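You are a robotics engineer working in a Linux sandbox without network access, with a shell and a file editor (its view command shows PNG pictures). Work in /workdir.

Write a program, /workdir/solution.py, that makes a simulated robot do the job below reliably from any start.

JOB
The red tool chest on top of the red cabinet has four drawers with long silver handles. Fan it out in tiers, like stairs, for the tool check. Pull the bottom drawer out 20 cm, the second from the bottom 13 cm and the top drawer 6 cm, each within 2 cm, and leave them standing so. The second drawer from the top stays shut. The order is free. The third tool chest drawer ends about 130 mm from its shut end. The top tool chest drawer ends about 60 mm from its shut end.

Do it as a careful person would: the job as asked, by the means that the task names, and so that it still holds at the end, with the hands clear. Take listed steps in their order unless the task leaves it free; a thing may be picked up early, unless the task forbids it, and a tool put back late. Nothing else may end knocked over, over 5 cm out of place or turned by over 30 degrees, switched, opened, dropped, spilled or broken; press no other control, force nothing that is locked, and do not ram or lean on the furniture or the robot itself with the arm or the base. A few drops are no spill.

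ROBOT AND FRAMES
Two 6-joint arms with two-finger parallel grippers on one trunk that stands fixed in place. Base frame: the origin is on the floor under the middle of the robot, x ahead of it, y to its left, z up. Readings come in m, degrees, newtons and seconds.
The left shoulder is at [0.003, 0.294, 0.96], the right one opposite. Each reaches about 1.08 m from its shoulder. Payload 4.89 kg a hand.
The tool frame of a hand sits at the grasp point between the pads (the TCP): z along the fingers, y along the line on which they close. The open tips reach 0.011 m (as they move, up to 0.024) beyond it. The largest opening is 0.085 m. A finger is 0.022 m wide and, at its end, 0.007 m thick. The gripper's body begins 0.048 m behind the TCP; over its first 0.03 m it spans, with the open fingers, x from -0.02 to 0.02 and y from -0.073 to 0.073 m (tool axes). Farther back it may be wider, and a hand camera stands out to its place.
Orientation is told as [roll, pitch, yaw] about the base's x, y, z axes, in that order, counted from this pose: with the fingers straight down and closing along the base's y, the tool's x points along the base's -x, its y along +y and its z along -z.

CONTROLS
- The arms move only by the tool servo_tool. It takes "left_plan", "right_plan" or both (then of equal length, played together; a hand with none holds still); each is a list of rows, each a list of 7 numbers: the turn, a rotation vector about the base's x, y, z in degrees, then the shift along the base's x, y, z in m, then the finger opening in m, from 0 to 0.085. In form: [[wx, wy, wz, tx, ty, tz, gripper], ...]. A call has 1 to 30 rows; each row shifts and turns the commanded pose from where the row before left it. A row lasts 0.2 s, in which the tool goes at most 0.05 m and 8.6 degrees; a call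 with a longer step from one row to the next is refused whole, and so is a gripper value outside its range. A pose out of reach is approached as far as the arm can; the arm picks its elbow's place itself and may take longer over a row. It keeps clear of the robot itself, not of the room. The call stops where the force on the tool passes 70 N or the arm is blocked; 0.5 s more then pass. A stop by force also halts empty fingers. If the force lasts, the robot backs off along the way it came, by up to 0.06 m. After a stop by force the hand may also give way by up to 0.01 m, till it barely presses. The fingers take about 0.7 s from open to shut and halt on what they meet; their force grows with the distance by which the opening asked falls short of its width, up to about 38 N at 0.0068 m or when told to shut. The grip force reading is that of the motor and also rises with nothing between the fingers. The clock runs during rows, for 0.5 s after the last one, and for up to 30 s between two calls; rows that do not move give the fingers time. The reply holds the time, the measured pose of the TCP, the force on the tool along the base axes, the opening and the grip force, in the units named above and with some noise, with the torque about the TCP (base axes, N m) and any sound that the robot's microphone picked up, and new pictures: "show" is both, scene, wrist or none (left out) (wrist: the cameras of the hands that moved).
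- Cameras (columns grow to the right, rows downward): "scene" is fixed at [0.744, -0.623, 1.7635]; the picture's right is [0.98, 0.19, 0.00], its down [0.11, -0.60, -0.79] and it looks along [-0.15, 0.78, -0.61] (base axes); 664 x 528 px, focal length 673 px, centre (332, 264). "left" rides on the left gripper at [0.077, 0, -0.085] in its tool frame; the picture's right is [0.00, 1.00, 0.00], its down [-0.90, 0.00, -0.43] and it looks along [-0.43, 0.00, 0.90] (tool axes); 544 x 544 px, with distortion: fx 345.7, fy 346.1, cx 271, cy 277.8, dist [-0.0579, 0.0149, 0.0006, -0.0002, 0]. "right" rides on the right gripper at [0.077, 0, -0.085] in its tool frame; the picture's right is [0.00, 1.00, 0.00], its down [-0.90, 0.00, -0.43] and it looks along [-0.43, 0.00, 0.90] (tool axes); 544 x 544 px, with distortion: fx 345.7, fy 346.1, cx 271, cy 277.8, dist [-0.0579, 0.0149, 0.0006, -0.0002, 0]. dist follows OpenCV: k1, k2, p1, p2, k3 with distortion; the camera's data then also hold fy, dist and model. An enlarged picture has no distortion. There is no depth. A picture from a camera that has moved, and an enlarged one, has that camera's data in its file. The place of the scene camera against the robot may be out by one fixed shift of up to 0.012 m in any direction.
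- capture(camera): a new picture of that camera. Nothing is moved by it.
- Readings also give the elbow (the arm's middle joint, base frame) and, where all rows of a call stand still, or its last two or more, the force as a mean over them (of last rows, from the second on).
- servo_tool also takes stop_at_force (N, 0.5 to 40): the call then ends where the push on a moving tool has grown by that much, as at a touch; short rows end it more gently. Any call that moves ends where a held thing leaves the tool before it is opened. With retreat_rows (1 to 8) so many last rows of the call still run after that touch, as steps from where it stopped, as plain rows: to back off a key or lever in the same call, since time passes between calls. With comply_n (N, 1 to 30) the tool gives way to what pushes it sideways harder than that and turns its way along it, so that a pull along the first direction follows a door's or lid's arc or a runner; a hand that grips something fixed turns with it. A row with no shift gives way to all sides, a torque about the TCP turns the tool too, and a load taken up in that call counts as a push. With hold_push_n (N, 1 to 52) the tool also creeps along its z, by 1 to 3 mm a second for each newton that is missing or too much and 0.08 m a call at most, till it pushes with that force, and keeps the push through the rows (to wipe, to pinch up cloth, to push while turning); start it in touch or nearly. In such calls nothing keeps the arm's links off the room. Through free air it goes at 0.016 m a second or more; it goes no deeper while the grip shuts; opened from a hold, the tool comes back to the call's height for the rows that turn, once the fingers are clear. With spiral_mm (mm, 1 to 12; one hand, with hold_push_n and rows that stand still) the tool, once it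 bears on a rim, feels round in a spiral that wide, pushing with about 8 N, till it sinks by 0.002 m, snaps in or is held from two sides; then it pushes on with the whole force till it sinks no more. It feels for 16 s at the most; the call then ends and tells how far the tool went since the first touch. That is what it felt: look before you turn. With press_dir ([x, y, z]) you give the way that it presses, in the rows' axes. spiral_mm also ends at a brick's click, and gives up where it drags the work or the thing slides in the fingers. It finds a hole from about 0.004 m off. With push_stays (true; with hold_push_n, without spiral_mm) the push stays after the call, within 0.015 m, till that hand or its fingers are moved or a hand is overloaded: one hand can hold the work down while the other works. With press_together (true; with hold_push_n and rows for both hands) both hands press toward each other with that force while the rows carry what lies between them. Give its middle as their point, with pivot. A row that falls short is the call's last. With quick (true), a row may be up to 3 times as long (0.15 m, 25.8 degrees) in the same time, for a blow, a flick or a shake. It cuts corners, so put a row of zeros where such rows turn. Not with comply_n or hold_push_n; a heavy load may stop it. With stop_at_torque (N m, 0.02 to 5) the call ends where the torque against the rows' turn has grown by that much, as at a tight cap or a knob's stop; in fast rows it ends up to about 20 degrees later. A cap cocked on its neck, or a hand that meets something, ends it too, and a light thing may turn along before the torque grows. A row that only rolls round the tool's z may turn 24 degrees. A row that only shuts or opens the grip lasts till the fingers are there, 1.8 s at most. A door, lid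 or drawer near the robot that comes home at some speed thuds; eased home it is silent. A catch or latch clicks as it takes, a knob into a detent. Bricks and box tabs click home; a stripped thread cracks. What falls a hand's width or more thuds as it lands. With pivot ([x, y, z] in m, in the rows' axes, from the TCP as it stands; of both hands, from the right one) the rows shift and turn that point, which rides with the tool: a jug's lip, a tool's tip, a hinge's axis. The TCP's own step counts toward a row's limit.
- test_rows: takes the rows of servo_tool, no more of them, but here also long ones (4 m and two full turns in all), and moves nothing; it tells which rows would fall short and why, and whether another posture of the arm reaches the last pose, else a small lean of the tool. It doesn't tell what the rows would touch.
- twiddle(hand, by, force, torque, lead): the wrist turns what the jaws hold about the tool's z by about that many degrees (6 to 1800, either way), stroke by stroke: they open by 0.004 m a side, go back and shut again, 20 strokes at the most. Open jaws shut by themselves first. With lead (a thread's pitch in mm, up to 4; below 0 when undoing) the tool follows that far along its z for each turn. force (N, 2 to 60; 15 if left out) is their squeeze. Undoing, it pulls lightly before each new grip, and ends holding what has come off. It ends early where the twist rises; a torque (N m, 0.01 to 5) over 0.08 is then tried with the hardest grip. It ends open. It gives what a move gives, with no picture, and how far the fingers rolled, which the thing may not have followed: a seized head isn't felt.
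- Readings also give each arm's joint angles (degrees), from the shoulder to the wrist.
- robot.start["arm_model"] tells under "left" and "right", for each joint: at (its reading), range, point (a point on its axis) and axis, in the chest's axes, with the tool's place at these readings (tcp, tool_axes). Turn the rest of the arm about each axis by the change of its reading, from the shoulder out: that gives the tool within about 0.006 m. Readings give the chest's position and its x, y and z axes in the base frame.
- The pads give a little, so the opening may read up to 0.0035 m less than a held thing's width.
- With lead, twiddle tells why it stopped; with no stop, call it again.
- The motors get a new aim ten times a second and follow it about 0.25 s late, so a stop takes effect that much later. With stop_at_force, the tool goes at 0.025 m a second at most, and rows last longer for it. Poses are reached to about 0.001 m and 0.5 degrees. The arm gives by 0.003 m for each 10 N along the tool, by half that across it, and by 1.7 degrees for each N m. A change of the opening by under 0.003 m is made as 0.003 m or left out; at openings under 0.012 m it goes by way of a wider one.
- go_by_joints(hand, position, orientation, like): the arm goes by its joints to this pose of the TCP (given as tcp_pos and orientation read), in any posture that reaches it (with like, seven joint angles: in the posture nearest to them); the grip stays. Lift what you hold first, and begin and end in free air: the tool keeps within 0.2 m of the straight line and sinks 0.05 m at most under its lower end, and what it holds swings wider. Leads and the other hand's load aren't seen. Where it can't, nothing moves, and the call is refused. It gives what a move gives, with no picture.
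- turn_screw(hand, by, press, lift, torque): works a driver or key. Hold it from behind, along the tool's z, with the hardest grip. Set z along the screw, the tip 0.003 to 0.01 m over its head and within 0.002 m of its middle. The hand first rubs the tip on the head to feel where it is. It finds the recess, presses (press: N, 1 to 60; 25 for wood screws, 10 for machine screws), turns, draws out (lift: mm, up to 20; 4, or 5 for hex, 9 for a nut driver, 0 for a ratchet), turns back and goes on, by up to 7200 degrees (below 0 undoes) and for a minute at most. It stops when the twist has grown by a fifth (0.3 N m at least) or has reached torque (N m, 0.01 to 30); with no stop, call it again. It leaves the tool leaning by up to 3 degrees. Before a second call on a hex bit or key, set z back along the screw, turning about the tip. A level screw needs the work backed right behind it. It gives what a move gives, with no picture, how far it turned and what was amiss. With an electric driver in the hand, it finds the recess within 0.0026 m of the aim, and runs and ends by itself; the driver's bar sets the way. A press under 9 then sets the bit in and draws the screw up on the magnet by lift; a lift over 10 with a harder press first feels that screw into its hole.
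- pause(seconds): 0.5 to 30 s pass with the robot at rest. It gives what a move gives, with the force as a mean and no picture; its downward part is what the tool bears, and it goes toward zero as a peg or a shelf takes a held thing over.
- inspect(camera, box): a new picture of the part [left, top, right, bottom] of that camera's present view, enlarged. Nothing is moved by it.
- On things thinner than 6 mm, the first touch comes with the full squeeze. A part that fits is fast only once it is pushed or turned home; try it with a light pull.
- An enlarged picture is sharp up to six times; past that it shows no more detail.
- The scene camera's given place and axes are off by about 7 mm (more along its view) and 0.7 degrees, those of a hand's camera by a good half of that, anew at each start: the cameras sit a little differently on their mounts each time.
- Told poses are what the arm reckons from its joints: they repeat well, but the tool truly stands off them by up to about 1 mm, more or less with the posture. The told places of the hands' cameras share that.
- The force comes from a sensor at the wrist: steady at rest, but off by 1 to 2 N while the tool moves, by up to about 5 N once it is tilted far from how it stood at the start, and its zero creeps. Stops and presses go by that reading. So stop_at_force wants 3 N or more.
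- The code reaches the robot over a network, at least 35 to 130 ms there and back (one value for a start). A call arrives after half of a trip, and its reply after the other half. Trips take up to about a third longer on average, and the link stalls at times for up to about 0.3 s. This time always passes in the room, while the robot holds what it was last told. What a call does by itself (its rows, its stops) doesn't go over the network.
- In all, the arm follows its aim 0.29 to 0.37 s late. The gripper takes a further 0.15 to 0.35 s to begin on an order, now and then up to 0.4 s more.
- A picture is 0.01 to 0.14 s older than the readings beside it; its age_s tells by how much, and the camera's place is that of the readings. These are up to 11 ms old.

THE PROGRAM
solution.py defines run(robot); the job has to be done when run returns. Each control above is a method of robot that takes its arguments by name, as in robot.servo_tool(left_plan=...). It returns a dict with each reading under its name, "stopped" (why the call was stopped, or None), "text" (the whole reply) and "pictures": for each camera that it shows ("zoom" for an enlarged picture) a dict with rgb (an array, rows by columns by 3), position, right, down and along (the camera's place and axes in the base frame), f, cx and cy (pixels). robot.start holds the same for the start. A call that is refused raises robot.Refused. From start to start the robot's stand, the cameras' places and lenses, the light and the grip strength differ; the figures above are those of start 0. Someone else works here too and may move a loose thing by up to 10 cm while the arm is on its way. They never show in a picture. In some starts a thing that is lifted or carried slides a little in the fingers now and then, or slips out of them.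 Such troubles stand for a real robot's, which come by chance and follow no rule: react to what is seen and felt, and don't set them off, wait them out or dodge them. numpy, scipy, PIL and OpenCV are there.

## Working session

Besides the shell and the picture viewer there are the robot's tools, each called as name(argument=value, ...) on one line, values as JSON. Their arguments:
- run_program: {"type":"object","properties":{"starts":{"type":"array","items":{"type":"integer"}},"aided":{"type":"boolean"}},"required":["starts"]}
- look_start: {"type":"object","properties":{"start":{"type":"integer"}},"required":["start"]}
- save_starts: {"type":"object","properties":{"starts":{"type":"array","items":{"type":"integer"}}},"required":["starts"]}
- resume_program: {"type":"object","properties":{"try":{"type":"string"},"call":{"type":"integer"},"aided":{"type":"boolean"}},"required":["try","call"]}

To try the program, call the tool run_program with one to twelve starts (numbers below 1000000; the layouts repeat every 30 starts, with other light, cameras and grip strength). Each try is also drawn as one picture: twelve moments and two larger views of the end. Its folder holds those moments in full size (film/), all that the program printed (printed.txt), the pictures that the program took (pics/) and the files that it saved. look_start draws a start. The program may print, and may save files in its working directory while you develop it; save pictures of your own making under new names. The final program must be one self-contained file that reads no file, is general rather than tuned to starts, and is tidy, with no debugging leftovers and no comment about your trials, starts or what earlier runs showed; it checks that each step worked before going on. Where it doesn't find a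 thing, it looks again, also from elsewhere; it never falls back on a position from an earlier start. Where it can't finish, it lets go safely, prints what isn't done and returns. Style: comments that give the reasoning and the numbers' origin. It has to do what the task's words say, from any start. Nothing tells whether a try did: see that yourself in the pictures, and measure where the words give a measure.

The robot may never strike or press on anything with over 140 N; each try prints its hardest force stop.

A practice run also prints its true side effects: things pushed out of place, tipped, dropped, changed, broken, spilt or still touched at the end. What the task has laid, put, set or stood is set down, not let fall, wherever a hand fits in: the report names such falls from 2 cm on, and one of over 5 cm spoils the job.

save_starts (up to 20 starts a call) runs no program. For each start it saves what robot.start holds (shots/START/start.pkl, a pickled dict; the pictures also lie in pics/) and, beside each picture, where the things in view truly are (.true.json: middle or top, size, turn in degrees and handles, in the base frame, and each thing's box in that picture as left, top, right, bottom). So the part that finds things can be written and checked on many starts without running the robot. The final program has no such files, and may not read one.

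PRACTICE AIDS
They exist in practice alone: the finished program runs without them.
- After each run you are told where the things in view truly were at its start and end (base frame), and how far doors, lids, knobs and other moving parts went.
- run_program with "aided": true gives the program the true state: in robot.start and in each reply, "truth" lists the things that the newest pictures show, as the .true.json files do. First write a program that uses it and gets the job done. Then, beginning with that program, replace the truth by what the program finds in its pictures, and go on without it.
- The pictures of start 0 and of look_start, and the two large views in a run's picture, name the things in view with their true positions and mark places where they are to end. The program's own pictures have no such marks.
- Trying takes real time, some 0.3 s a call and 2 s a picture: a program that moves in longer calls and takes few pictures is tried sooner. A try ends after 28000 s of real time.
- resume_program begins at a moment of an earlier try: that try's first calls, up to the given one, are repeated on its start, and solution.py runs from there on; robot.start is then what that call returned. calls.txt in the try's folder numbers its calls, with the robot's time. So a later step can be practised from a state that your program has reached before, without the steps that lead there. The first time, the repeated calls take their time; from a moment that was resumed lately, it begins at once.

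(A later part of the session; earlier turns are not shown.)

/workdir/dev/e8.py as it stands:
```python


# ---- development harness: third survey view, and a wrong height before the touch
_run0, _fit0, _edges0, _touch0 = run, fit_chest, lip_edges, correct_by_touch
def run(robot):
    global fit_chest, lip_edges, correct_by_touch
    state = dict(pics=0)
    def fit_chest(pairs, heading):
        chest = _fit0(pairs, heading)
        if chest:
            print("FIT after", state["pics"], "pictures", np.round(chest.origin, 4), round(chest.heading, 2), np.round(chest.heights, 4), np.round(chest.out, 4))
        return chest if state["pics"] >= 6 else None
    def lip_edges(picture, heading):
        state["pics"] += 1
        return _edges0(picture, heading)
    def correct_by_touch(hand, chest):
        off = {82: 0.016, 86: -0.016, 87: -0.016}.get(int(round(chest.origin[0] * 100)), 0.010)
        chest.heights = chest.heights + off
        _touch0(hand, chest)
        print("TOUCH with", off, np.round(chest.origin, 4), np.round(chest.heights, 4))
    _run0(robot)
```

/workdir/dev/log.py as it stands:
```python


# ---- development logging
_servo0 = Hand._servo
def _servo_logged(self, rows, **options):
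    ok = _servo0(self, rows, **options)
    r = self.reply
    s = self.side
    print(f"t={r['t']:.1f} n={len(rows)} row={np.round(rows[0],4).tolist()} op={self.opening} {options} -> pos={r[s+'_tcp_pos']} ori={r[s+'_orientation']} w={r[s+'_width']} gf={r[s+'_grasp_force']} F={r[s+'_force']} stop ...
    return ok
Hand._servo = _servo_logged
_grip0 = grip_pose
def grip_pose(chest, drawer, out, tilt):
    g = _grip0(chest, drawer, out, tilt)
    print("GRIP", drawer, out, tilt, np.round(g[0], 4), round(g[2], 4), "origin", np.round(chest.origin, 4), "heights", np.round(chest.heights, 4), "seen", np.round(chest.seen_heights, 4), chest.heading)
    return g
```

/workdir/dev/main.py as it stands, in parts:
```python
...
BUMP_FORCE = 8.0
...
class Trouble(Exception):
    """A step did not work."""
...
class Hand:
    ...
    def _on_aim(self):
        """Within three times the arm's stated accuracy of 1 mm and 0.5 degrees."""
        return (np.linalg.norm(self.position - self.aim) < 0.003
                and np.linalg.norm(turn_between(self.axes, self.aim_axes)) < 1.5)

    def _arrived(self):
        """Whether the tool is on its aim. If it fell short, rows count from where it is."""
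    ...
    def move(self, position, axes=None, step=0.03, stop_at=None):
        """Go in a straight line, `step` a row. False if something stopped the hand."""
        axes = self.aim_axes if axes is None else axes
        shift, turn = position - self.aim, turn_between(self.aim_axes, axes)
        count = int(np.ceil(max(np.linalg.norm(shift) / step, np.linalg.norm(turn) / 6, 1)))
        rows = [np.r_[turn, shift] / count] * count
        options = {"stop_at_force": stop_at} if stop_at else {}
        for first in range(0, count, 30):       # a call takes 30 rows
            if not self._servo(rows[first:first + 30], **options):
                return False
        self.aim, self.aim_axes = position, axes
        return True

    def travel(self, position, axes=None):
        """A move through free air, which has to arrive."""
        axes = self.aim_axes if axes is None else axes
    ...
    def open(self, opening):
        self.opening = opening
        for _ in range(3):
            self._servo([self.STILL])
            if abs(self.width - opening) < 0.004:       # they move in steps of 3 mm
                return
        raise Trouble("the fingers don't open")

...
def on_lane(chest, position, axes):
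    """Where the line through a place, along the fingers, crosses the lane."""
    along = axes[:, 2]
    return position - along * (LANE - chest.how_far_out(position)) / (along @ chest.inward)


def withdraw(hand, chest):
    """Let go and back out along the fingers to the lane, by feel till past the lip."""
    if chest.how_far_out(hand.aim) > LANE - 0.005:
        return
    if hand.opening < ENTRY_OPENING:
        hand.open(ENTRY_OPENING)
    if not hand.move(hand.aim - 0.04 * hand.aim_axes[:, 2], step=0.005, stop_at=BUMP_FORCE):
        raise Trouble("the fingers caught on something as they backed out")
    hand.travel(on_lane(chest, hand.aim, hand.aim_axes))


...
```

run_program(starts=[100,101,102], aided=true)

```text
start 100: the program ran to its end; ended at 193 s after 111 calls; force stops 0; side effects: none; picture: runs/014_start100/film.png
truly, at the start (base frame, m): bottom tool chest drawer middle [0.922, 0.0, 0.959], slid to 0.0 (shut 0.0, open 0.215); third tool chest drawer middle [0.926, 0.0, 1.041], slid to 0.0 (shut 0.0, open 0.215); top tool chest drawer middle [0.926, 0.0, 1.18], slid to 0.0 (shut 0.0, open 0.215)
truly, at the end (base frame, m): bottom tool chest drawer middle [0.724, 0.0, 0.959], slid to 0.1983 (shut 0.0, open 0.215); third tool chest drawer middle [0.798, 0.0, 1.041], slid to 0.1282 (shut 0.0, open 0.215); top tool chest drawer middle [0.867, 0.0, 1.18], slid to 0.059 (shut 0.0, open 0.215); spanner middle [0.792, -0.1, 0.939], turned -84.0 degrees; second tool chest drawer middle [0.926, 0.0, 1.111], slid to 0.0 (shut 0.0, open 0.215); hex key set middle [0.862, 0.1, 1.04], turned -78.0 degrees
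truly, parts that move: bottom tool chest drawer slides from 0 (shut) to 215 (open) mm: 0 at the start, 0 to 198.3 on the way, 198.3 at the end; third tool chest drawer slides from 0 (shut) to 215 (open) mm: 0 at the start, 0 to 128.2 on the way, 128.2 at the end; top tool chest drawer slides from 0 (shut) to 215 (open) mm: 0 at the start, 0 to 59 on the way, 59 at the end; second tool chest drawer slides from 0 (shut) to 215 (open) mm: 0 at the start, 0 to 0 on the way, 0 at the end
FIT after 2 pictures [ 0.8217 -0.1255  0.    ] -0.09 [0.9854 1.055  1.1246 1.194 ] [-0.0001  0.0002  0.      0.0002]
FIT after 4 pictures [ 0.8211 -0.1251  0.    ] -0.08 [0.9845 1.0544 1.1241 1.1935] [-0.0014 -0.0005  0.      0.0001]
FIT after 6 pictures [ 0.8244 -0.1275  0.    ] 0.2 [0.9845 1.0545 1.1245 1.1944] [-0.0003 -0.0005  0.      0.0009]
TOUCH with 0.016 [ 0.8178 -0.1275  0.    ] [0.9824 1.0524 1.1225 1.1924]
done: bottom drawer last seen 19.8 cm out, wanted 20 cm.
done: third drawer last seen 12.9 cm out, wanted 13 cm.
done: second drawer last seen -0.0 cm out, wanted 0 cm.
done: top drawer last seen 6.0 cm out, wanted 6 cm.

start 101: the program ran to its end; ended at 54 s after 30 calls; force stops 0; side effects: none; picture: runs/014_start101/film.png
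truly, at the start (base frame, m): bottom tool chest drawer middle [0.972, 0.0, 0.959], slid to 0.0 (shut 0.0, open 0.215); third tool chest drawer middle [0.976, 0.0, 1.041], slid to 0.0 (shut 0.0, open 0.215); top tool chest drawer middle [0.976, 0.0, 1.18], slid to 0.0 (shut 0.0, open 0.215)
truly, at the end (base frame, m): bottom tool chest drawer middle [0.972, 0.0, 0.959], slid to 0.0 (shut 0.0, open 0.215); third tool chest drawer middle [0.976, 0.0, 1.041], slid to 0.0 (shut 0.0, open 0.215); top tool chest drawer middle [0.975, 0.0, 1.18], slid to 0.0007 (shut 0.0, open 0.215); second tool chest drawer middle [0.976, 0.0, 1.111], slid to 0.0 (shut 0.0, open 0.215)
truly, parts that move: bottom tool chest drawer slides from 0 (shut) to 215 (open) mm: 0 at the start, 0 to 0 on the way, 0 at the end; third tool chest drawer slides from 0 (shut) to 215 (open) mm: 0 at the start, 0 to 0 on the way, 0 at the end; top tool chest drawer slides from 0 (shut) to 215 (open) mm: 0 at the start, 0 to 0.9 on the way, 0.7 at the end; second tool chest drawer slides from 0 (shut) to 215 (open) mm: 0 at the start, 0 to 0 on the way, 0 at the end
FIT after 2 pictures [ 0.8596 -0.1279  0.    ] -0.0 [0.9857 1.0553 1.1249 1.1943] [-0.0007 -0.0006  0.     -0.0009]
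FIT after 4 pictures [ 0.8605 -0.1286  0.    ] -0.02 [0.9853 1.0549 1.1245 1.1942] [-0.0001 -0.0005  0.      0.0003]
FIT after 6 pictures [ 0.8633 -0.1297  0.    ] 0.09 [0.9853 1.0551 1.1251 1.195 ] [-0.0004 -0.0003  0.      0.0003]
Stopped early: the fingers caught on something as they backed out.
NOT DONE: bottom drawer last seen -0.0 cm out, wanted 20 cm.
NOT DONE: third drawer last seen -0.0 cm out, wanted 13 cm.
done: second drawer last seen 0.0 cm out, wanted 0 cm.
NOT DONE: top drawer last seen 0.0 cm out, wanted 6 cm.

start 102: the program ran to its end; ended at 183 s after 103 calls; force stops 0; side effects: none; picture: runs/014_start102/film.png
truly, at the start (base frame, m): bottom tool chest drawer middle [1.022, 0.0, 0.959], slid to 0.0 (shut 0.0, open 0.215); third tool chest drawer middle [1.026, 0.0, 1.041], slid to 0.0 (shut 0.0, open 0.215); top tool chest drawer middle [1.026, 0.0, 1.18], slid to 0.0 (shut 0.0, open 0.215)
truly, at the end (base frame, m): bottom tool chest drawer middle [0.823, 0.0, 0.959], slid to 0.1989 (shut 0.0, open 0.215); third tool chest drawer middle [0.898, 0.0, 1.041], slid to 0.1272 (shut 0.0, open 0.215); top tool chest drawer middle [0.967, 0.0, 1.18], slid to 0.0584 (shut 0.0, open 0.215); spanner middle [0.891, -0.1, 0.939], turned -84.0 degrees; second tool chest drawer middle [1.026, 0.0, 1.111], slid to 0.0 (shut 0.0, open 0.215); hex key set middle [0.963, 0.1, 1.04], turned -78.0 degrees
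truly, parts that move: bottom tool chest drawer slides from 0 (shut) to 215 (open) mm: 0 at the start, 0 to 198.9 on the way, 198.9 at the end; third tool chest drawer slides from 0 (shut) to 215 (open) mm: 0 at the start, 0 to 127.2 on the way, 127.2 at the end; top tool chest drawer slides from 0 (shut) to 215 (open) mm: 0 at the start, 0 to 58.4 on the way, 58.4 at the end; second tool chest drawer slides from 0 (shut) to 215 (open) mm: 0 at the start, 0 to 0 on the way, 0 at the end
FIT after 2 pictures [ 0.9088 -0.1233  0.    ] 0.09 [0.9824 1.0519 1.1215 1.1911] [-0.0002 -0.0005  0.     -0.0011]
FIT after 4 pictures [ 0.9112 -0.1239  0.    ] 0.3 [0.9811 1.0516 1.1211 1.1911] [-0.0008  0.0023  0.     -0.0006]
FIT after 6 pictures [ 0.912  -0.1243  0.    ] 0.13 [0.9815 1.0513 1.1213 1.1912] [0.0005 0.0005 0.     0.0009]
TOUCH with 0.01 [ 0.916  -0.1243  0.    ] [0.9836 1.0534 1.1234 1.1933]
done: bottom drawer last seen 19.8 cm out, wanted 20 cm.
done: third drawer last seen 12.9 cm out, wanted 13 cm.
done: second drawer last seen -0.1 cm out, wanted 0 cm.
done: top drawer last seen 5.9 cm out, wanted 6 cm.
```

```bash
cd /workdir && cat dev/main.py dev/log.py dev/e8.py > solution.py
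```

```text
(no output)
```

run_program(starts=[101], aided=true)

```text
start 101: the program ran to its end; ended at 189 s after 107 calls; force stops 0; side effects: none; picture: runs/015_start101/film.png
truly, at the start (base frame, m): bottom tool chest drawer middle [0.972, 0.0, 0.959], slid to 0.0 (shut 0.0, open 0.215); third tool chest drawer middle [0.976, 0.0, 1.041], slid to 0.0 (shut 0.0, open 0.215); top tool chest drawer middle [0.976, 0.0, 1.18], slid to 0.0 (shut 0.0, open 0.215)
truly, at the end (base frame, m): bottom tool chest drawer middle [0.774, 0.0, 0.959], slid to 0.1983 (shut 0.0, open 0.215); third tool chest drawer middle [0.848, 0.0, 1.041], slid to 0.1279 (shut 0.0, open 0.215); top tool chest drawer middle [0.917, 0.0, 1.18], slid to 0.0584 (shut 0.0, open 0.215); spanner middle [0.842, -0.1, 0.939], turned -84.0 degrees; second tool chest drawer middle [0.976, 0.0, 1.111], slid to 0.0 (shut 0.0, open 0.215); hex key set middle [0.912, 0.1, 1.04], turned -78.0 degrees
truly, parts that move: bottom tool chest drawer slides from 0 (shut) to 215 (open) mm: 0 at the start, 0 to 198.3 on the way, 198.3 at the end; third tool chest drawer slides from 0 (shut) to 215 (open) mm: 0 at the start, 0 to 127.9 on the way, 127.9 at the end; top tool chest drawer slides from 0 (shut) to 215 (open) mm: 0 at the start, 0 to 58.4 on the way, 58.4 at the end; second tool chest drawer slides from 0 (shut) to 215 (open) mm: 0 at the start, 0 to 0 on the way, 0 at the end
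st'} -> pos=[0.5879, -0.1305, 1.0137] ori=[90.0, -0.1, -89.9] w=0.05 gf=0.1 F=[0.8, -2.1, -1.9] stop=None
t=174.3 n=1 row=[0.0, 0.0, 0.0, 0.0, 0.0, 0.0095] op=0.05 {} -> pos=[0.5877, -0.1305, 1.0233] ori=[90.0, -0.1, -89.9] w=0.05 gf=0.0 F=[0.4, -1.8, -1.1] stop=None
t=175.5 n=2 row=[0.0, 0.0, 0.0, 0.0, 0.0, 0.0] op=0.05 {'show': 'wrist'} -> pos=[0.5878, -0.1305, 1.0232] ori=[90.0, -0.1, -89.9] w=0.05 gf=0.1 F=[0.5, -1.6, -1.3] stop=None
t=176.9 n=3 row=[0.0, 0.0, 0.0, 0.0, 0.0, 0.02] op=0.05 {} -> pos=[0.5879, -0.1302, 1.0833] ori=[89.9, -0.1, -89.9] w=0.05 gf=0.0 F=[0.7, -1.5, -1.6] stop=None
t=178.2 n=2 row=[0.0, 0.0, 0.0, 0.0, 0.0, 0.0] op=0.05 {'show': 'wrist'} -> pos=[0.5879, -0.1302, 1.0832] ori=[90.0, -0.1, -89.9] w=0.05 gf=0.0 F=[1.0, -1.6, -1.6] stop=None
t=179.2 n=1 row=[0.0, 0.0, 0.0, 0.0, 0.0, 0.0098] op=0.05 {} -> pos=[0.5876, -0.1302, 1.0933] ori=[89.9, -0.1, -89.9] w=0.05 gf=0.0 F=[0.3, -2.3, -1.3] stop=None
t=180.3 n=2 row=[0.0, 0.0, 0.0, 0.0, 0.0, 0.0] op=0.05 {'show': 'wrist'} -> pos=[0.5876, -0.1302, 1.0934] ori=[90.0, -0.1, -89.9] w=0.05 gf=0.2 F=[0.7, -2.1, -1.2] stop=None
t=181.7 n=3 row=[0.0, 0.0, 0.0, 0.0, 0.0, 0.02] op=0.05 {} -> pos=[0.588, -0.1303, 1.1535] ori=[89.9, -0.1, -89.9] w=0.05 gf=0.0 F=[0.4, -1.6, -1.1] stop=None
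t=182.9 n=2 row=[0.0, 0.0, 0.0, 0.0, 0.0, 0.0] op=0.05 {'show': 'wrist'} -> pos=[0.588, -0.1303, 1.1537] ori=[90.0, -0.1, -89.9] w=0.05 gf=0.1 F=[0.6, -1.9, -0.9] stop=None
t=183.9 n=1 row=[0.0, 0.0, 0.0, 0.0, 0.0, 0.0097] op=0.05 {} -> pos=[0.5884, -0.1302, 1.1627] ori=[89.9, -0.1, -89.9] w=0.05 gf=0.1 F=[0.7, -2.5, -1.3] stop=None
t=185.0 n=2 row=[0.0, 0.0, 0.0, 0.0, 0.0, 0.0] op=0.05 {'show': 'wrist'} -> pos=[0.5884, -0.1302, 1.1625] ori=[90.0, -0.1, -89.9] w=0.05 gf=0.0 F=[0.6, -2.2, -1.2] stop=None
t=186.4 n=3 row=[0.0, 0.0, 0.0, 0.0, 0.0, 0.02] op=0.05 {} -> pos=[0.5881, -0.1303, 1.2229] ori=[89.9, -0.1, -89.9] w=0.05 gf=0.1 F=[0.8, -2.6, -1.5] stop=None
t=187.6 n=2 row=[0.0, 0.0, 0.0, 0.0, 0.0, 0.0] op=0.05 {'show': 'wrist'} -> pos=[0.5881, -0.1303, 1.2227] ori=[90.0, -0.1, -89.9] w=0.05 gf=0.1 F=[0.7, -2.6, -1.5] stop=None
t=188.8 n=2 row=[0.0, 0.0, 0.0, -0.015, -0.0, -0.0162] op=0.05 {} -> pos=[0.5576, -0.131, 1.1911] ori=[90.1, 0.0, -89.9] w=0.05 gf=0.1 F=[1.4, -1.9, -0.9] stop=None
done: bottom drawer last seen 19.5 cm out, wanted 20 cm.
done: third drawer last seen 12.7 cm out, wanted 13 cm.
done: second drawer last seen -0.1 cm out, wanted 0 cm.
done: top drawer last seen 5.7 cm out, wanted 6 cm.
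```

```bash
cd /workdir && cp dev/main.py solution.py; sed -n 20,48p runs/015_start101/printed.txt | sed 's/0\.0, 0\.0, 0\.0, //' | cut -c1-210; tail -14 runs/014_start101/calls.txt
```

```text
t=29.2 n=2 row=[0.0, 0.0, 0.0] op=0.085 {'show': 'wrist'} -> pos=[0.5823, -0.1303, 1.1546] ori=[90.0, 0.1, -90.0] w=0.0853 gf=0.1 F=[0.4, -1.6, -1.8] stop=None
t=30.4 n=2 row=[0.0, 0.0, 0.0181] op=0.085 {} -> pos=[0.5824, -0.1301, 1.1915] ori=[89.9, 0.1, -90.0] w=0.0853 gf=0.2 F=[0.0, -1.7, -1.9] stop=None
t=32.4 n=1 row=[0.0, 0.0, 0.0] op=0.0 {} -> pos=[0.5824, -0.1301, 1.1915] ori=[90.0, 0.1, -90.0] w=0.0 gf=25.6 F=[0.1, -1.8, -2.0] stop=None
t=34.8 n=8 row=[0.0294, 0.0, 0.0] op=0.0 {} -> pos=[0.818, -0.13, 1.1913] ori=[89.9, 0.1, -90.0] w=0.0 gf=25.1 F=[0.6, -1.8, -0.7] stop=None
t=40.8 n=30 row=[0.001, 0.0, 0.0] op=0.0 {'stop_at_force': 4.0} -> pos=[0.8422, -0.1305, 1.1917] ori=[90.0, 0.1, -90.0] w=0.0 gf=25.3 F=[-0.6, -1.5, -1.7] stop=stopped in row 27 (right hand): the force on the t
t=42.5 n=5 row=[-0.0049, 0.0002, -0.0001] op=0.0 {} -> pos=[0.8177, -0.1294, 1.1906] ori=[90.0, 0.1, -90.0] w=0.0 gf=25.4 F=[0.7, -1.5, -1.4] stop=None
t=44.3 n=1 row=[0.0, 0.0, 0.0] op=0.05 {} -> pos=[0.8176, -0.1293, 1.1908] ori=[90.0, 0.1, -90.0] w=0.05 gf=0.0 F=[0.8, -1.8, -1.4] stop=None
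t=45.2 n=1 row=[0.0044, 0.0, 0.0] op=0.05 {} -> pos=[0.8225, -0.1297, 1.1909] ori=[90.0, 0.1, -90.0] w=0.05 gf=0.0 F=[0.6, -1.7, -1.4] stop=None
t=47.6 n=11 row=[0.0039, 0.0, 0.0] op=0.05 {'stop_at_force': 8.0} -> pos=[0.8456, -0.1295, 1.1917] ori=[90.1, 0.1, -90.0] w=0.05 gf=0.3 F=[-0.2, -1.2, -0.7] stop=stopped in row 9 (right hand): the force on the 
t=50.1 n=9 row=[-0.0044, -0.0, 0.0] op=0.05 {'stop_at_force': 8.0} -> pos=[0.8064, -0.1294, 1.1911] ori=[90.0, 0.1, -90.0] w=0.05 gf=0.0 F=[1.0, -1.6, -1.3] stop=None
t=52.5 n=8 row=[-0.0273, -0.0, 0.0] op=0.05 {} -> pos=[0.5877, -0.1295, 1.1908] ori=[90.0, 0.1, -90.0] w=0.05 gf=0.1 F=[0.7, -2.0, -0.7] stop=None
t=54.8 n=8 row=[0.0294, 0.0, 0.0015] op=0.05 {} -> pos=[0.8231, -0.1288, 1.2026] ori=[89.9, 0.1, -90.0] w=0.05 gf=0.1 F=[0.7, -1.1, -1.5] stop=None
t=57.8 n=11 row=[0.0039, 0.0, 0.0] op=0.05 {'stop_at_force': 8.0} -> pos=[0.8659, -0.1293, 1.2029] ori=[89.9, 0.1, -90.0] w=0.05 gf=0.0 F=[0.5, -1.3, -1.6] stop=None
t=61.3 n=25 row=[0.0, 0.0, -0.001] op=0.05 {'stop_at_force': 4.0} -> pos=[0.8659, -0.1296, 1.1925] ori=[90.0, 0.1, -90.0] w=0.05 gf=0.7 F=[0.5, -1.8, 0.0] stop=stopped in row 14 (right hand): the force on the t
t=62.6 n=3 row=[-0.0003, -0.0, 0.0038] op=0.05 {} -> pos=[0.8648, -0.1298, 1.2032] ori=[90.0, 0.1, -90.0] w=0.05 gf=0.0 F=[0.3, -2.0, -1.2] stop=None
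t=65.2 n=9 row=[-0.0044, -0.0, 0.0] op=0.05 {'stop_at_force': 8.0} -> pos=[0.8256, -0.1292, 1.2033] ori=[90.0, 0.1, -90.0] w=0.05 gf=0.1 F=[1.1, -1.9, -1.6] stop=None
t=67.6 n=8 row=[-0.0297, -0.0, 0.0] op=0.05 {} -> pos=[0.5877, -0.1295, 1.2029] ori=[90.0, 0.1, -90.0] w=0.05 gf=0.0 F=[0.4, -1.9, -1.2] stop=None
TOUCH with -0.016 [ 0.8662 -0.1296  0.    ] [0.9835 1.053  1.1228 1.1925]
t=70.2 n=9 row=[0.0, 0.0, -0.0276] op=0.05 {} -> pos=[0.5876, -0.1295, 0.9552] ori=[90.1, 0.1, -90.0] w=0.05 gf=0.1 F=[0.8, -1.6, -0.5] stop=None
t=71.3 n=2 row=[0.0, 0.0, 0.0] op=0.05 {'show': 'wrist'} -> pos=[0.5875, -0.1296, 0.9552] ori=[90.0, 0.1, -90.0] w=0.05 gf=0.0 F=[0.7, -1.9, -0.8] stop=None
t=72.5 n=2 row=[0.0, 0.0, 0.03] op=0.05 {} -> pos=[0.5876, -0.1294, 1.0152] ori=[89.9, 0.1, -90.0] w=0.05 gf=0.0 F=[0.0, -1.7, -2.2] stop=None
t=73.7 n=2 row=[0.0, 0.0, 0.0] op=0.05 {'show': 'wrist'} -> pos=[0.5876, -0.1294, 1.0152] ori=[90.0, 0.1, -90.0] w=0.05 gf=0.0 F=[0.1, -1.9, -1.9] stop=None
GRIP 0 0.0 0.0 [ 0.8649 -0.1296  0.996 ] 0.025 origin [ 0.8662 -0.1296  0.    ] heights [0.9835 1.053  1.1228 1.1925] seen [0.9858 1.0553 1.1251 1.1948] 0.06728775185745929
t=74.7 n=1 row=[0.0, 0.0, -0.0198] op=0.05 {} -> pos=[0.5879, -0.1295, 0.9951] ori=[90.0, 0.1, -90.0] w=0.05 gf=0.1 F=[0.4, -1.5, -1.2] stop=None
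t=75.6 n=1 row=[0.0, 0.0, 0.0] op=0.05 {} -> pos=[0.588, -0.1294, 0.9952] ori=[90.0, 0.1, -90.0] w=0.05 gf=0.1 F=[0.4, -1.7, -0.8] stop=None
t=78.0 n=8 row=[0.0291, 0.0, 0.0] op=0.05 {} -> pos=[0.8212, -0.1294, 0.9947] ori=[90.0, 0.1, -90.0] w=0.05 gf=0.0 F=[0.1, -1.7, -1.3] stop=None
t=81.1 n=12 row=[0.0037, 0.0, 0.0] op=0.05 {'stop_at_force': 8.0} -> pos=[0.8652, -0.1293, 0.9952] ori=[90.0, 0.1, -90.0] w=0.05 gf=0.1 F=[0.3, -1.6, -1.1] stop=None
t=82.7 n=1 row=[0.0, 0.0, 0.0] op=0.0 {} -> pos=[0.8651, -0.1292, 0.9962] ori=[90.5, 0.0, -90.0] w=0.0235 gf=42.4 F=[0.4, -1.2, 0.5] stop=None
t=89.4 n=30 row=[-0.005, 0.0, 0.0] op=0.0 {'stop_at_force': 30.0} -> pos=[0.7172, -0.1292, 0.9963] ori=[90.8, 0.0, -89.9] w=0.0235 gf=43.1 F=[5.0, -2.5, 1.2] stop=None
17 28.0 s servo_tool
18 29.2 s servo_tool
19 30.4 s servo_tool
20 32.1 s servo_tool
21 34.5 s servo_tool
22 40.4 s servo_tool
23 42.2 s servo_tool
24 43.9 s servo_tool
25 44.9 s servo_tool
26 47.4 s servo_tool
27 48.5 s servo_tool
28 50.9 s servo_tool
29 53.2 s servo_tool
30 54.4 s servo_tool
```

```bash
cd /workdir/dev && python3 - <<'EOF'
s=open('main.py').read()
def rep(a,b):
    global s
    assert s.count(a)==1,(s.count(a),a)
    s=s.replace(a,b)
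rep('''    if not hand.move(hand.aim - 0.04 * hand.aim_axes[:, 2], step=0.005, stop_at=BUMP_FORCE):
        raise Trouble("the fingers caught on something as they backed out")
    hand.travel(on_lane(chest, hand.aim, hand.aim_axes))
''','''    # At a stop the hand gives way, which frees a finger that only rubs.
    for _ in range(3):
        if hand.move(hand.aim - 0.04 * hand.aim_axes[:, 2], step=0.005, stop_at=BUMP_FORCE):
            hand.travel(on_lane(chest, hand.aim, hand.aim_axes))
            return
    raise Trouble("the fingers caught on something as they backed out")
''')
rep('''        self.aim, self.aim_axes = position, axes
        if not self._on_aim():
            self.aim, self.aim_axes = self.position, self.axes
        return not self.reply["stopped"] and self.reply[f"{self.side}_joint angles"][5] < 0
''','''        stopped = self.reply["stopped"]
        self.aim, self.aim_axes = position, axes
        return self._arrived() and not stopped and self.reply[f"{self.side}_joint angles"][5] < 0
''')
open('main.py','w').write(s)
EOF
awk 'length>100' main.py; python3 -m pyflakes main.py 2>&1 | head; sed -n 75,200p main.py
```

```text
python3.13: No module named pyflakes
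    along = np.array([np.cos(np.radians(tilt)), 0.0, -np.sin(np.radians(tilt))])
    left = np.array([0.0, 1.0, 0.0])
    return heading_axes(heading) @ np.column_stack([left, np.cross(along, left), along])


def turn_between(axes, new_axes):
    return Rotation.from_matrix(new_axes @ axes.T).as_rotvec(degrees=True)


class Hand:
    """One arm. Rows count from the commanded pose, so that pose is tracked as the aim."""

    STILL = np.zeros(6)

    def __init__(self, robot, side):
        self.robot, self.side = robot, side
        self.reply = robot.start
        self.opening = WIDE_OPEN
        self.aim, self.aim_axes = self.position, self.axes

    @property
    def position(self):
        return np.array(self.reply[f"{self.side}_tcp_pos"])

    @property
    def axes(self):
        angles = self.reply[f"{self.side}_orientation"]
        return Rotation.from_euler("xyz", angles, degrees=True).as_matrix() @ FINGERS_DOWN

    @property
    def width(self):
        return self.reply[f"{self.side}_width"]

    def _servo(self, rows, **options):
        """Play rows. After a stop, the robot goes on from where the tool is."""
        plan = [[*map(float, row), self.opening] for row in rows]
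        self.reply = self.robot.servo_tool(**{f"{self.side}_plan": plan}, **options)
        if self.reply["stopped"]:
            self.aim = self.position
        return not self.reply["stopped"]

    def _on_aim(self):
        """Within three times the arm's stated accuracy of 1 mm and 0.5 degrees."""
        return (np.linalg.norm(self.position - self.aim) < 0.003
                and np.linalg.norm(turn_between(self.axes, self.aim_axes)) < 1.5)

    def _arrived(self):
        """Whether the tool is on its aim. If it fell short, rows count from where it is."""
        if not self._on_aim():
            self._servo([self.STILL] * 2)       # it may only be late
        if self._on_aim():
            return True
        self.aim, self.aim_axes = self.position, self.axes
        return False

    def move(self, position, axes=None, step=0.03, stop_at=None):
        """Go in a straight line, `step` a row. False if something stopped the hand."""
        axes = self.aim_axes if axes is None else axes
        shift, turn = position - self.aim, turn_between(self.aim_axes, axes)
        count = int(np.ceil(max(np.linalg.norm(shift) / step, np.linalg.norm(turn) / 6, 1)))
        rows = [np.r_[turn, shift] / count] * count
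        options = {"stop_at_force": stop_at} if stop_at else {}
        for first in range(0, count, 30):       # a call takes 30 rows
            if not self._servo(rows[first:first + 30], **options):
                return False
        self.aim, self.aim_axes = position, axes
        return True

    def travel(self, position, axes=None):
        """A move through free air, which has to arrive."""
        axes = self.aim_axes if axes is None else axes
        for _ in range(3):
            if not self.move(position, axes):
                self.aim_axes = self.axes
                raise Trouble(f"the {self.side} arm was stopped ({self.reply['stopped']})")
            if self._arrived():
                return
        raise Trouble(f"the {self.side} arm can't reach {np.round(position, 2)}")

    def enter(self, position):
        """The last bit up to a handle, at 2 cm/s. True if the hand got there untouched."""
        return self.move(position, step=0.004, stop_at=BUMP_FORCE) and self._arrived()

    def feel(self, shift):
        """Creep at 5 mm/s till a touch, and come back. The TCP's place at it, or None."""
        begin = self.aim
        touched = not self.move(begin + shift, step=0.001, stop_at=TOUCH_FORCE)
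        place = self.position
        self.move(begin, step=0.005)
        return place if touched else None

    def shut(self):
        """Shut the fingers; a row that only moves them lasts till they are there."""
        self.opening = 0.0
        self._servo([self.STILL])

    def open(self, opening):
        self.opening = opening
        for _ in range(3):
            self._servo([self.STILL])
            if abs(self.width - opening) < 0.004:       # they move in steps of 3 mm
                return
        raise Trouble("the fingers don't open")

    def picture(self):
        """A picture at rest; it lags the readings, so the arm settles first."""
        self._servo([self.STILL] * 2, show="wrist")
        return self.reply["pictures"][self.side]

    def go_wrist_up(self, position, axes):
        """Change to the posture with the wrist above the tool. True if that worked.

        Levelled from the start posture, the wrist would hang 10 cm under the
        tool and run into an open drawer. The joint angles given here pick the
        arm's other solution, with the middle wrist joint on its negative side.
        """
        angles = Rotation.from_matrix(axes @ FINGERS_DOWN).as_euler("xyz", degrees=True)
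        try:
            self.reply = self.robot.go_by_joints(
                hand=self.side, position=position.tolist(), orientation=angles.tolist(),
                like=[30, 0, 0, 105, 10, -100, -90])
        except self.robot.Refused:
            return False
        stopped = self.reply["stopped"]
        self.aim, self.aim_axes = position, axes
        return self._arrived() and not stopped and self.reply[f"{self.side}_joint angles"][5] < 0
```

```bash
cd /workdir && cp dev/main.py solution.py && python3 -c "import solution"
```

```text
(no output)
```

run_program(starts=[203,204,205,206,207,208,209,210,211,212,213,214])

```text
start 203: the program ran to its end; ended at 164 s after 95 calls; force stops 0; side effects: none; picture: runs/016_start203/film.png
truly, at the start (base frame, m): bottom tool chest drawer middle [0.972, 0.0, 0.959], slid to 0.0 (shut 0.0, open 0.215); third tool chest drawer middle [0.976, 0.0, 1.041], slid to 0.0 (shut 0.0, open 0.215); top tool chest drawer middle [0.976, 0.0, 1.18], slid to 0.0 (shut 0.0, open 0.215)
truly, at the end (base frame, m): bottom tool chest drawer middle [0.773, 0.0, 0.959], slid to 0.1994 (shut 0.0, open 0.215); third tool chest drawer middle [0.848, 0.0, 1.041], slid to 0.128 (shut 0.0, open 0.215); top tool chest drawer middle [0.916, 0.0, 1.18], slid to 0.0602 (shut 0.0, open 0.215); spanner middle [0.841, -0.1, 0.939], turned -84.0 degrees; second tool chest drawer middle [0.976, 0.0, 1.111], slid to 0.0 (shut 0.0, open 0.215); hex key set middle [0.912, 0.1, 1.04], turned -78.0 degrees
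truly, parts that move: bottom tool chest drawer slides from 0 (shut) to 215 (open) mm: 0 at the start, 0 to 199.4 on the way, 199.4 at the end; third tool chest drawer slides from 0 (shut) to 215 (open) mm: 0 at the start, 0 to 128 on the way, 128 at the end; top tool chest drawer slides from 0 (shut) to 215 (open) mm: 0 at the start, 0 to 60.2 on the way, 60.2 at the end; second tool chest drawer slides from 0 (shut) to 215 (open) mm: 0 at the start, 0 to 0 on the way, 0 at the end
done: bottom drawer last seen 19.8 cm out, wanted 20 cm.
done: third drawer last seen 12.7 cm out, wanted 13 cm.
done: second drawer last seen 0.3 cm out, wanted 0 cm.
done: top drawer last seen 6.1 cm out, wanted 6 cm.

start 204: the program ran to its end; ended at 173 s after 95 calls; force stops 0; side effects: none; picture: runs/016_start204/film.png
truly, at the start (base frame, m): bottom tool chest drawer middle [0.922, 0.0, 0.959], slid to 0.0 (shut 0.0, open 0.215); third tool chest drawer middle [0.926, 0.0, 1.041], slid to 0.0 (shut 0.0, open 0.215); top tool chest drawer middle [0.926, 0.0, 1.18], slid to 0.0 (shut 0.0, open 0.215)
truly, at the end (base frame, m): bottom tool chest drawer middle [0.723, 0.0, 0.959], slid to 0.1997 (shut 0.0, open 0.215); third tool chest drawer middle [0.798, 0.0, 1.041], slid to 0.1274 (shut 0.0, open 0.215); top tool chest drawer middle [0.868, 0.0, 1.18], slid to 0.0578 (shut 0.0, open 0.215); spanner middle [0.79, -0.1, 0.939], turned -84.0 degrees; second tool chest drawer middle [0.926, 0.0, 1.111], slid to 0.0 (shut 0.0, open 0.215); hex key set middle [0.863, 0.1, 1.04], turned -78.0 degrees
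truly, parts that move: bottom tool chest drawer slides from 0 (shut) to 215 (open) mm: 0 at the start, 0 to 199.7 on the way, 199.7 at the end; third tool chest drawer slides from 0 (shut) to 215 (open) mm: 0 at the start, 0 to 127.4 on the way, 127.4 at the end; top tool chest drawer slides from 0 (shut) to 215 (open) mm: 0 at the start, 0 to 57.8 on the way, 57.8 at the end; second tool chest drawer slides from 0 (shut) to 215 (open) mm: 0 at the start, 0 to 0 on the way, 0 at the end
done: bottom drawer last seen 19.8 cm out, wanted 20 cm.
done: third drawer last seen 12.7 cm out, wanted 13 cm.
done: second drawer last seen -0.2 cm out, wanted 0 cm.
done: top drawer last seen 5.6 cm out, wanted 6 cm.

start 205: the program ran to its end; ended at 168 s after 97 calls; force stops 0; side effects: none; picture: runs/016_start205/film.png
truly, at the start (base frame, m): bottom tool chest drawer middle [0.972, 0.0, 0.959], slid to 0.0 (shut 0.0, open 0.215); third tool chest drawer middle [0.976, 0.0, 1.041], slid to 0.0 (shut 0.0, open 0.215); top tool chest drawer middle [0.976, 0.0, 1.18], slid to 0.0 (shut 0.0, open 0.215)
truly, at the end (base frame, m): bottom tool chest drawer middle [0.773, 0.0, 0.959], slid to 0.1995 (shut 0.0, open 0.215); third tool chest drawer middle [0.848, 0.0, 1.041], slid to 0.1278 (shut 0.0, open 0.215); top tool chest drawer middle [0.916, 0.0, 1.18], slid to 0.0597 (shut 0.0, open 0.215); spanner middle [0.84, -0.1, 0.939], turned -84.0 degrees; second tool chest drawer middle [0.976, 0.0, 1.111], slid to 0.0 (shut 0.0, open 0.215); hex key set middle [0.912, 0.1, 1.04], turned -78.0 degrees
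truly, parts that move: bottom tool chest drawer slides from 0 (shut) to 215 (open) mm: 0 at the start, 0 to 199.5 on the way, 199.5 at the end; third tool chest drawer slides from 0 (shut) to 215 (open) mm: 0 at the start, 0 to 127.8 on the way, 127.8 at the end; top tool chest drawer slides from 0 (shut) to 215 (open) mm: 0 at the start, 0 to 59.7 on the way, 59.7 at the end; second tool chest drawer slides from 0 (shut) to 215 (open) mm: 0 at the start, 0 to 0 on the way, 0 at the end
done: bottom drawer last seen 19.8 cm out, wanted 20 cm.
done: third drawer last seen 12.9 cm out, wanted 13 cm.
done: second drawer last seen -0.0 cm out, wanted 0 cm.
done: top drawer last seen 6.0 cm out, wanted 6 cm.

start 206: the program ran to its end; ended at 168 s after 95 calls; force stops 0; side effects: none; picture: runs/016_start206/film.png
truly, at the start (base frame, m): bottom tool chest drawer middle [0.972, 0.0, 0.959], slid to 0.0 (shut 0.0, open 0.215); third tool chest drawer middle [0.976, 0.0, 1.041], slid to 0.0 (shut 0.0, open 0.215); top tool chest drawer middle [0.976, 0.0, 1.18], slid to 0.0 (shut 0.0, open 0.215)
truly, at the end (base frame, m): bottom tool chest drawer middle [0.773, 0.0, 0.959], slid to 0.1991 (shut 0.0, open 0.215); third tool chest drawer middle [0.849, 0.0, 1.041], slid to 0.1272 (shut 0.0, open 0.215); top tool chest drawer middle [0.917, 0.0, 1.18], slid to 0.0584 (shut 0.0, open 0.215); spanner middle [0.841, -0.1, 0.939], turned -84.0 degrees; second tool chest drawer middle [0.976, 0.0, 1.111], slid to 0.0 (shut 0.0, open 0.215); hex key set middle [0.913, 0.1, 1.04], turned -78.0 degrees
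truly, parts that move: bottom tool chest drawer slides from 0 (shut) to 215 (open) mm: 0 at the start, 0 to 199.1 on the way, 199.1 at the end; third tool chest drawer slides from 0 (shut) to 215 (open) mm: 0 at the start, 0 to 127.2 on the way, 127.2 at the end; top tool chest drawer slides from 0 (shut) to 215 (open) mm: 0 at the start, 0 to 58.4 on the way, 58.4 at the end; second tool chest drawer slides from 0 (shut) to 215 (open) mm: 0 at the start, 0 to 0 on the way, 0 at the end
done: bottom drawer last seen 19.8 cm out, wanted 20 cm.
done: third drawer last seen 12.7 cm out, wanted 13 cm.
done: second drawer last seen 0.1 cm out, wanted 0 cm.
done: top drawer last seen 5.8 cm out, wanted 6 cm.

start 207: the program ran to its end; ended at 165 s after 95 calls; force stops 0; side effects: none; picture: runs/016_start207/film.png
truly, at the start (base frame, m): bottom tool chest drawer middle [0.972, 0.0, 0.959], slid to 0.0 (shut 0.0, open 0.215); third tool chest drawer middle [0.976, 0.0, 1.041], slid to 0.0 (shut 0.0, open 0.215); top tool chest drawer middle [0.976, 0.0, 1.18], slid to 0.0 (shut 0.0, open 0.215)
truly, at the end (base frame, m): bottom tool chest drawer middle [0.774, 0.0, 0.959], slid to 0.1983 (shut 0.0, open 0.215); third tool chest drawer middle [0.848, 0.0, 1.041], slid to 0.1278 (shut 0.0, open 0.215); top tool chest drawer middle [0.917, 0.0, 1.18], slid to 0.059 (shut 0.0, open 0.215); spanner middle [0.842, -0.1, 0.939], turned -84.0 degrees; second tool chest drawer middle [0.976, 0.0, 1.111], slid to 0.0 (shut 0.0, open 0.215); hex key set middle [0.912, 0.1, 1.04], turned -78.0 degrees
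truly, parts that move: bottom tool chest drawer slides from 0 (shut) to 215 (open) mm: 0 at the start, 0 to 198.3 on the way, 198.3 at the end; third tool chest drawer slides from 0 (shut) to 215 (open) mm: 0 at the start, 0 to 127.8 on the way, 127.8 at the end; top tool chest drawer slides from 0 (shut) to 215 (open) mm: 0 at the start, 0 to 59 on the way, 59 at the end; second tool chest drawer slides from 0 (shut) to 215 (open) mm: 0 at the start, 0 to 0 on the way, 0 at the end
done: bottom drawer last seen 19.6 cm out, wanted 20 cm.
done: third drawer last seen 12.6 cm out, wanted 13 cm.
done: second drawer last seen -0.2 cm out, wanted 0 cm.
done: top drawer last seen 5.6 cm out, wanted 6 cm.

start 208: the program ran to its end; ended at 164 s after 95 calls; force stops 0; side effects: none; picture: runs/016_start208/film.png
truly, at the start (base frame, m): bottom tool chest drawer middle [0.972, 0.0, 0.959], slid to 0.0 (shut 0.0, open 0.215); third tool chest drawer middle [0.976, 0.0, 1.041], slid to 0.0 (shut 0.0, open 0.215); top tool chest drawer middle [0.976, 0.0, 1.18], slid to 0.0 (shut 0.0, open 0.215)
truly, at the end (base frame, m): bottom tool chest drawer middle [0.773, 0.0, 0.959], slid to 0.1993 (shut 0.0, open 0.215); third tool chest drawer middle [0.848, 0.0, 1.041], slid to 0.1274 (shut 0.0, open 0.215); top tool chest drawer middle [0.916, 0.0, 1.18], slid to 0.0602 (shut 0.0, open 0.215); spanner middle [0.841, -0.1, 0.939], turned -84.0 degrees; second tool chest drawer middle [0.976, 0.0, 1.111], slid to 0.0 (shut 0.0, open 0.215); hex key set middle [0.913, 0.1, 1.04], turned -78.0 degrees
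truly, parts that move: bottom tool chest drawer slides from 0 (shut) to 215 (open) mm: 0 at the start, 0 to 199.3 on the way, 199.3 at the end; third tool chest drawer slides from 0 (shut) to 215 (open) mm: 0 at the start, 0 to 127.4 on the way, 127.4 at the end; top tool chest drawer slides from 0 (shut) to 215 (open) mm: 0 at the start, 0 to 60.2 on the way, 60.2 at the end; second tool chest drawer slides from 0 (shut) to 215 (open) mm: 0 at the start, 0 to 0 on the way, 0 at the end
done: bottom drawer last seen 19.9 cm out, wanted 20 cm.
done: third drawer last seen 12.8 cm out, wanted 13 cm.
done: second drawer last seen 0.2 cm out, wanted 0 cm.
done: top drawer last seen 6.2 cm out, wanted 6 cm.

start 209: the program ran to its end; ended at 171 s after 97 calls; force stops 0; side effects: none; picture: runs/016_start209/film.png
truly, at the start (base frame, m): bottom tool chest drawer middle [0.972, 0.0, 0.959], slid to 0.0 (shut 0.0, open 0.215); third tool chest drawer middle [0.976, 0.0, 1.041], slid to 0.0 (shut 0.0, open 0.215); top tool chest drawer middle [0.976, 0.0, 1.18], slid to 0.0 (shut 0.0, open 0.215)
truly, at the end (base frame, m): bottom tool chest drawer middle [0.773, 0.0, 0.959], slid to 0.1994 (shut 0.0, open 0.215); third tool chest drawer middle [0.848, 0.0, 1.041], slid to 0.1276 (shut 0.0, open 0.215); top tool chest drawer middle [0.916, 0.0, 1.18], slid to 0.0599 (shut 0.0, open 0.215); spanner middle [0.841, -0.1, 0.939], turned -84.0 degrees; second tool chest drawer middle [0.976, 0.0, 1.111], slid to 0.0 (shut 0.0, open 0.215)
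truly, parts that move: bottom tool chest drawer slides from 0 (shut) to 215 (open) mm: 0 at the start, 0 to 199.4 on the way, 199.4 at the end; third tool chest drawer slides from 0 (shut) to 215 (open) mm: 0 at the start, 0 to 127.6 on the way, 127.6 at the end; top tool chest drawer slides from 0 (shut) to 215 (open) mm: 0 at the start, 0 to 59.9 on the way, 59.9 at the end; second tool chest drawer slides from 0 (shut) to 215 (open) mm: 0 at the start, 0 to 0 on the way, 0 at the end
done: bottom drawer last seen 19.8 cm out, wanted 20 cm.
done: third drawer last seen 12.7 cm out, wanted 13 cm.
done: second drawer last seen 0.0 cm out, wanted 0 cm.
done: top drawer last seen 6.0 cm out, wanted 6 cm.

start 210: the program ran to its end; ended at 165 s after 95 calls; force stops 0; side effects: none; picture: runs/016_start210/film.png
truly, at the start (base frame, m): bottom tool chest drawer middle [1.022, 0.0, 0.959], slid to 0.0 (shut 0.0, open 0.215); third tool chest drawer middle [1.026, 0.0, 1.041], slid to 0.0 (shut 0.0, open 0.215); top tool chest drawer middle [1.026, 0.0, 1.18], slid to 0.0 (shut 0.0, open 0.215)
truly, at the end (base frame, m): bottom tool chest drawer middle [0.823, 0.0, 0.959], slid to 0.199 (shut 0.0, open 0.215); third tool chest drawer middle [0.899, 0.0, 1.041], slid to 0.1271 (shut 0.0, open 0.215); top tool chest drawer middle [0.967, 0.0, 1.18], slid to 0.059 (shut 0.0, open 0.215); spanner middle [0.891, -0.1, 0.939], turned -84.0 degrees; second tool chest drawer middle [1.026, 0.0, 1.111], slid to 0.0 (shut 0.0, open 0.215)
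truly, parts that move: bottom tool chest drawer slides from 0 (shut) to 215 (open) mm: 0 at the start, 0 to 199 on the way, 199 at the end; third tool chest drawer slides from 0 (shut) to 215 (open) mm: 0 at the start, 0 to 127.1 on the way, 127.1 at the end; top tool chest drawer slides from 0 (shut) to 215 (open) mm: 0 at the start, 0 to 59 on the way, 59 at the end; second tool chest drawer slides from 0 (shut) to 215 (open) mm: 0 at the start, 0 to 0 on the way, 0 at the end
done: bottom drawer last seen 19.7 cm out, wanted 20 cm.
done: third drawer last seen 12.7 cm out, wanted 13 cm.
done: second drawer last seen 0.1 cm out, wanted 0 cm.
done: top drawer last seen 5.9 cm out, wanted 6 cm.

start 211: the program ran to its end; ended at 160 s after 95 calls; force stops 0; side effects: none; picture: runs/016_start211/film.png
truly, at the start (base frame, m): bottom tool chest drawer middle [0.922, 0.0, 0.959], slid to 0.0 (shut 0.0, open 0.215); third tool chest drawer middle [0.926, 0.0, 1.041], slid to 0.0 (shut 0.0, open 0.215); top tool chest drawer middle [0.926, 0.0, 1.18], slid to 0.0 (shut 0.0, open 0.215)
truly, at the end (base frame, m): bottom tool chest drawer middle [0.724, 0.0, 0.959], slid to 0.1985 (shut 0.0, open 0.215); third tool chest drawer middle [0.798, 0.0, 1.041], slid to 0.1278 (shut 0.0, open 0.215); top tool chest drawer middle [0.867, 0.0, 1.18], slid to 0.0588 (shut 0.0, open 0.215); spanner middle [0.792, -0.1, 0.939], turned -84.0 degrees; second tool chest drawer middle [0.926, 0.0, 1.111], slid to 0.0 (shut 0.0, open 0.215); hex key set middle [0.862, 0.1, 1.04], turned -78.0 degrees
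truly, parts that move: bottom tool chest drawer slides from 0 (shut) to 215 (open) mm: 0 at the start, 0 to 198.5 on the way, 198.5 at the end; third tool chest drawer slides from 0 (shut) to 215 (open) mm: 0 at the start, 0 to 127.8 on the way, 127.8 at the end; top tool chest drawer slides from 0 (shut) to 215 (open) mm: 0 at the start, 0 to 58.8 on the way, 58.8 at the end; second tool chest drawer slides from 0 (shut) to 215 (open) mm: 0 at the start, 0 to 0 on the way, 0 at the end
done: bottom drawer last seen 19.7 cm out, wanted 20 cm.
done: third drawer last seen 12.6 cm out, wanted 13 cm.
done: second drawer last seen -0.1 cm out, wanted 0 cm.
done: top drawer last seen 5.7 cm out, wanted 6 cm.

start 212: the program ran to its end; ended at 173 s after 95 calls; force stops 0; side effects: none; picture: runs/016_start212/film.png
truly, at the start (base frame, m): bottom tool chest drawer middle [0.972, 0.0, 0.959], slid to 0.0 (shut 0.0, open 0.215); third tool chest drawer middle [0.976, 0.0, 1.041], slid to 0.0 (shut 0.0, open 0.215); top tool chest drawer middle [0.976, 0.0, 1.18], slid to 0.0 (shut 0.0, open 0.215)
truly, at the end (base frame, m): bottom tool chest drawer middle [0.774, 0.0, 0.959], slid to 0.1988 (shut 0.0, open 0.215); third tool chest drawer middle [0.848, 0.0, 1.041], slid to 0.1279 (shut 0.0, open 0.215); top tool chest drawer middle [0.917, 0.0, 1.18], slid to 0.0584 (shut 0.0, open 0.215); spanner middle [0.841, -0.1, 0.939], turned -84.0 degrees; second tool chest drawer middle [0.976, 0.0, 1.111], slid to 0.0 (shut 0.0, open 0.215); hex key set middle [0.912, 0.1, 1.04], turned -78.0 degrees
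truly, parts that move: bottom tool chest drawer slides from 0 (shut) to 215 (open) mm: 0 at the start, 0 to 198.8 on the way, 198.8 at the end; third tool chest drawer slides from 0 (shut) to 215 (open) mm: 0 at the start, 0 to 127.9 on the way, 127.9 at the end; top tool chest drawer slides from 0 (shut) to 215 (open) mm: 0 at the start, 0 to 58.4 on the way, 58.4 at the end; second tool chest drawer slides from 0 (shut) to 215 (open) mm: 0 at the start, 0 to 0 on the way, 0 at the end
done: bottom drawer last seen 19.8 cm out, wanted 20 cm.
done: third drawer last seen 12.7 cm out, wanted 13 cm.
done: second drawer last seen -0.2 cm out, wanted 0 cm.
done: top drawer last seen 5.9 cm out, wanted 6 cm.

start 213: the program ran to its end; ended at 158 s after 95 calls; force stops 0; side effects: none; picture: runs/016_start213/film.png
truly, at the start (base frame, m): bottom tool chest drawer middle [1.022, 0.0, 0.959], slid to 0.0 (shut 0.0, open 0.215); third tool chest drawer middle [1.026, 0.0, 1.041], slid to 0.0 (shut 0.0, open 0.215); top tool chest drawer middle [1.026, 0.0, 1.18], slid to 0.0 (shut 0.0, open 0.215)
truly, at the end (base frame, m): bottom tool chest drawer middle [0.823, 0.0, 0.959], slid to 0.1989 (shut 0.0, open 0.215); third tool chest drawer middle [0.898, 0.0, 1.041], slid to 0.1281 (shut 0.0, open 0.215); top tool chest drawer middle [0.965, 0.0, 1.18], slid to 0.0603 (shut 0.0, open 0.215); spanner middle [0.891, -0.1, 0.939], turned -84.0 degrees; second tool chest drawer middle [1.026, 0.0, 1.111], slid to 0.0 (shut 0.0, open 0.215); hex key set middle [0.962, 0.1, 1.04], turned -78.0 degrees
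truly, parts that move: bottom tool chest drawer slides from 0 (shut) to 215 (open) mm: 0 at the start, 0 to 198.9 on the way, 198.9 at the end; third tool chest drawer slides from 0 (shut) to 215 (open) mm: 0 at the start, 0 to 128.1 on the way, 128.1 at the end; top tool chest drawer slides from 0 (shut) to 215 (open) mm: 0 at the start, 0 to 60.3 on the way, 60.3 at the end; second tool chest drawer slides from 0 (shut) to 215 (open) mm: 0 at the start, 0 to 0 on the way, 0 at the end
done: bottom drawer last seen 19.7 cm out, wanted 20 cm.
done: third drawer last seen 12.7 cm out, wanted 13 cm.
done: second drawer last seen 0.1 cm out, wanted 0 cm.
done: top drawer last seen 5.9 cm out, wanted 6 cm.

start 214: the program ran to its end; ended at 171 s after 95 calls; force stops 0; side effects: none; picture: runs/016_start214/film.png
truly, at the start (base frame, m): bottom tool chest drawer middle [0.922, 0.0, 0.959], slid to 0.0 (shut 0.0, open 0.215); third tool chest drawer middle [0.926, 0.0, 1.041], slid to 0.0 (shut 0.0, open 0.215); top tool chest drawer middle [0.926, 0.0, 1.18], slid to 0.0 (shut 0.0, open 0.215)
truly, at the end (base frame, m): bottom tool chest drawer middle [0.723, 0.0, 0.959], slid to 0.1994 (shut 0.0, open 0.215); third tool chest drawer middle [0.799, 0.0, 1.041], slid to 0.127 (shut 0.0, open 0.215); top tool chest drawer middle [0.867, 0.0, 1.18], slid to 0.0591 (shut 0.0, open 0.215); spanner middle [0.791, -0.1, 0.939], turned -84.0 degrees; second tool chest drawer middle [0.926, 0.0, 1.111], slid to 0.0 (shut 0.0, open 0.215)
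truly, parts that move: bottom tool chest drawer slides from 0 (shut) to 215 (open) mm: 0 at the start, 0 to 199.4 on the way, 199.4 at the end; third tool chest drawer slides from 0 (shut) to 215 (open) mm: 0 at the start, 0 to 127 on the way, 127 at the end; top tool chest drawer slides from 0 (shut) to 215 (open) mm: 0 at the start, 0 to 59.1 on the way, 59.1 at the end; second tool chest drawer slides from 0 (shut) to 215 (open) mm: 0 at the start, 0 to 0 on the way, 0 at the end
done: bottom drawer last seen 19.9 cm out, wanted 20 cm.
done: third drawer last seen 12.7 cm out, wanted 13 cm.
done: second drawer last seen 0.0 cm out, wanted 0 cm.
done: top drawer last seen 5.9 cm out, wanted 6 cm.
```

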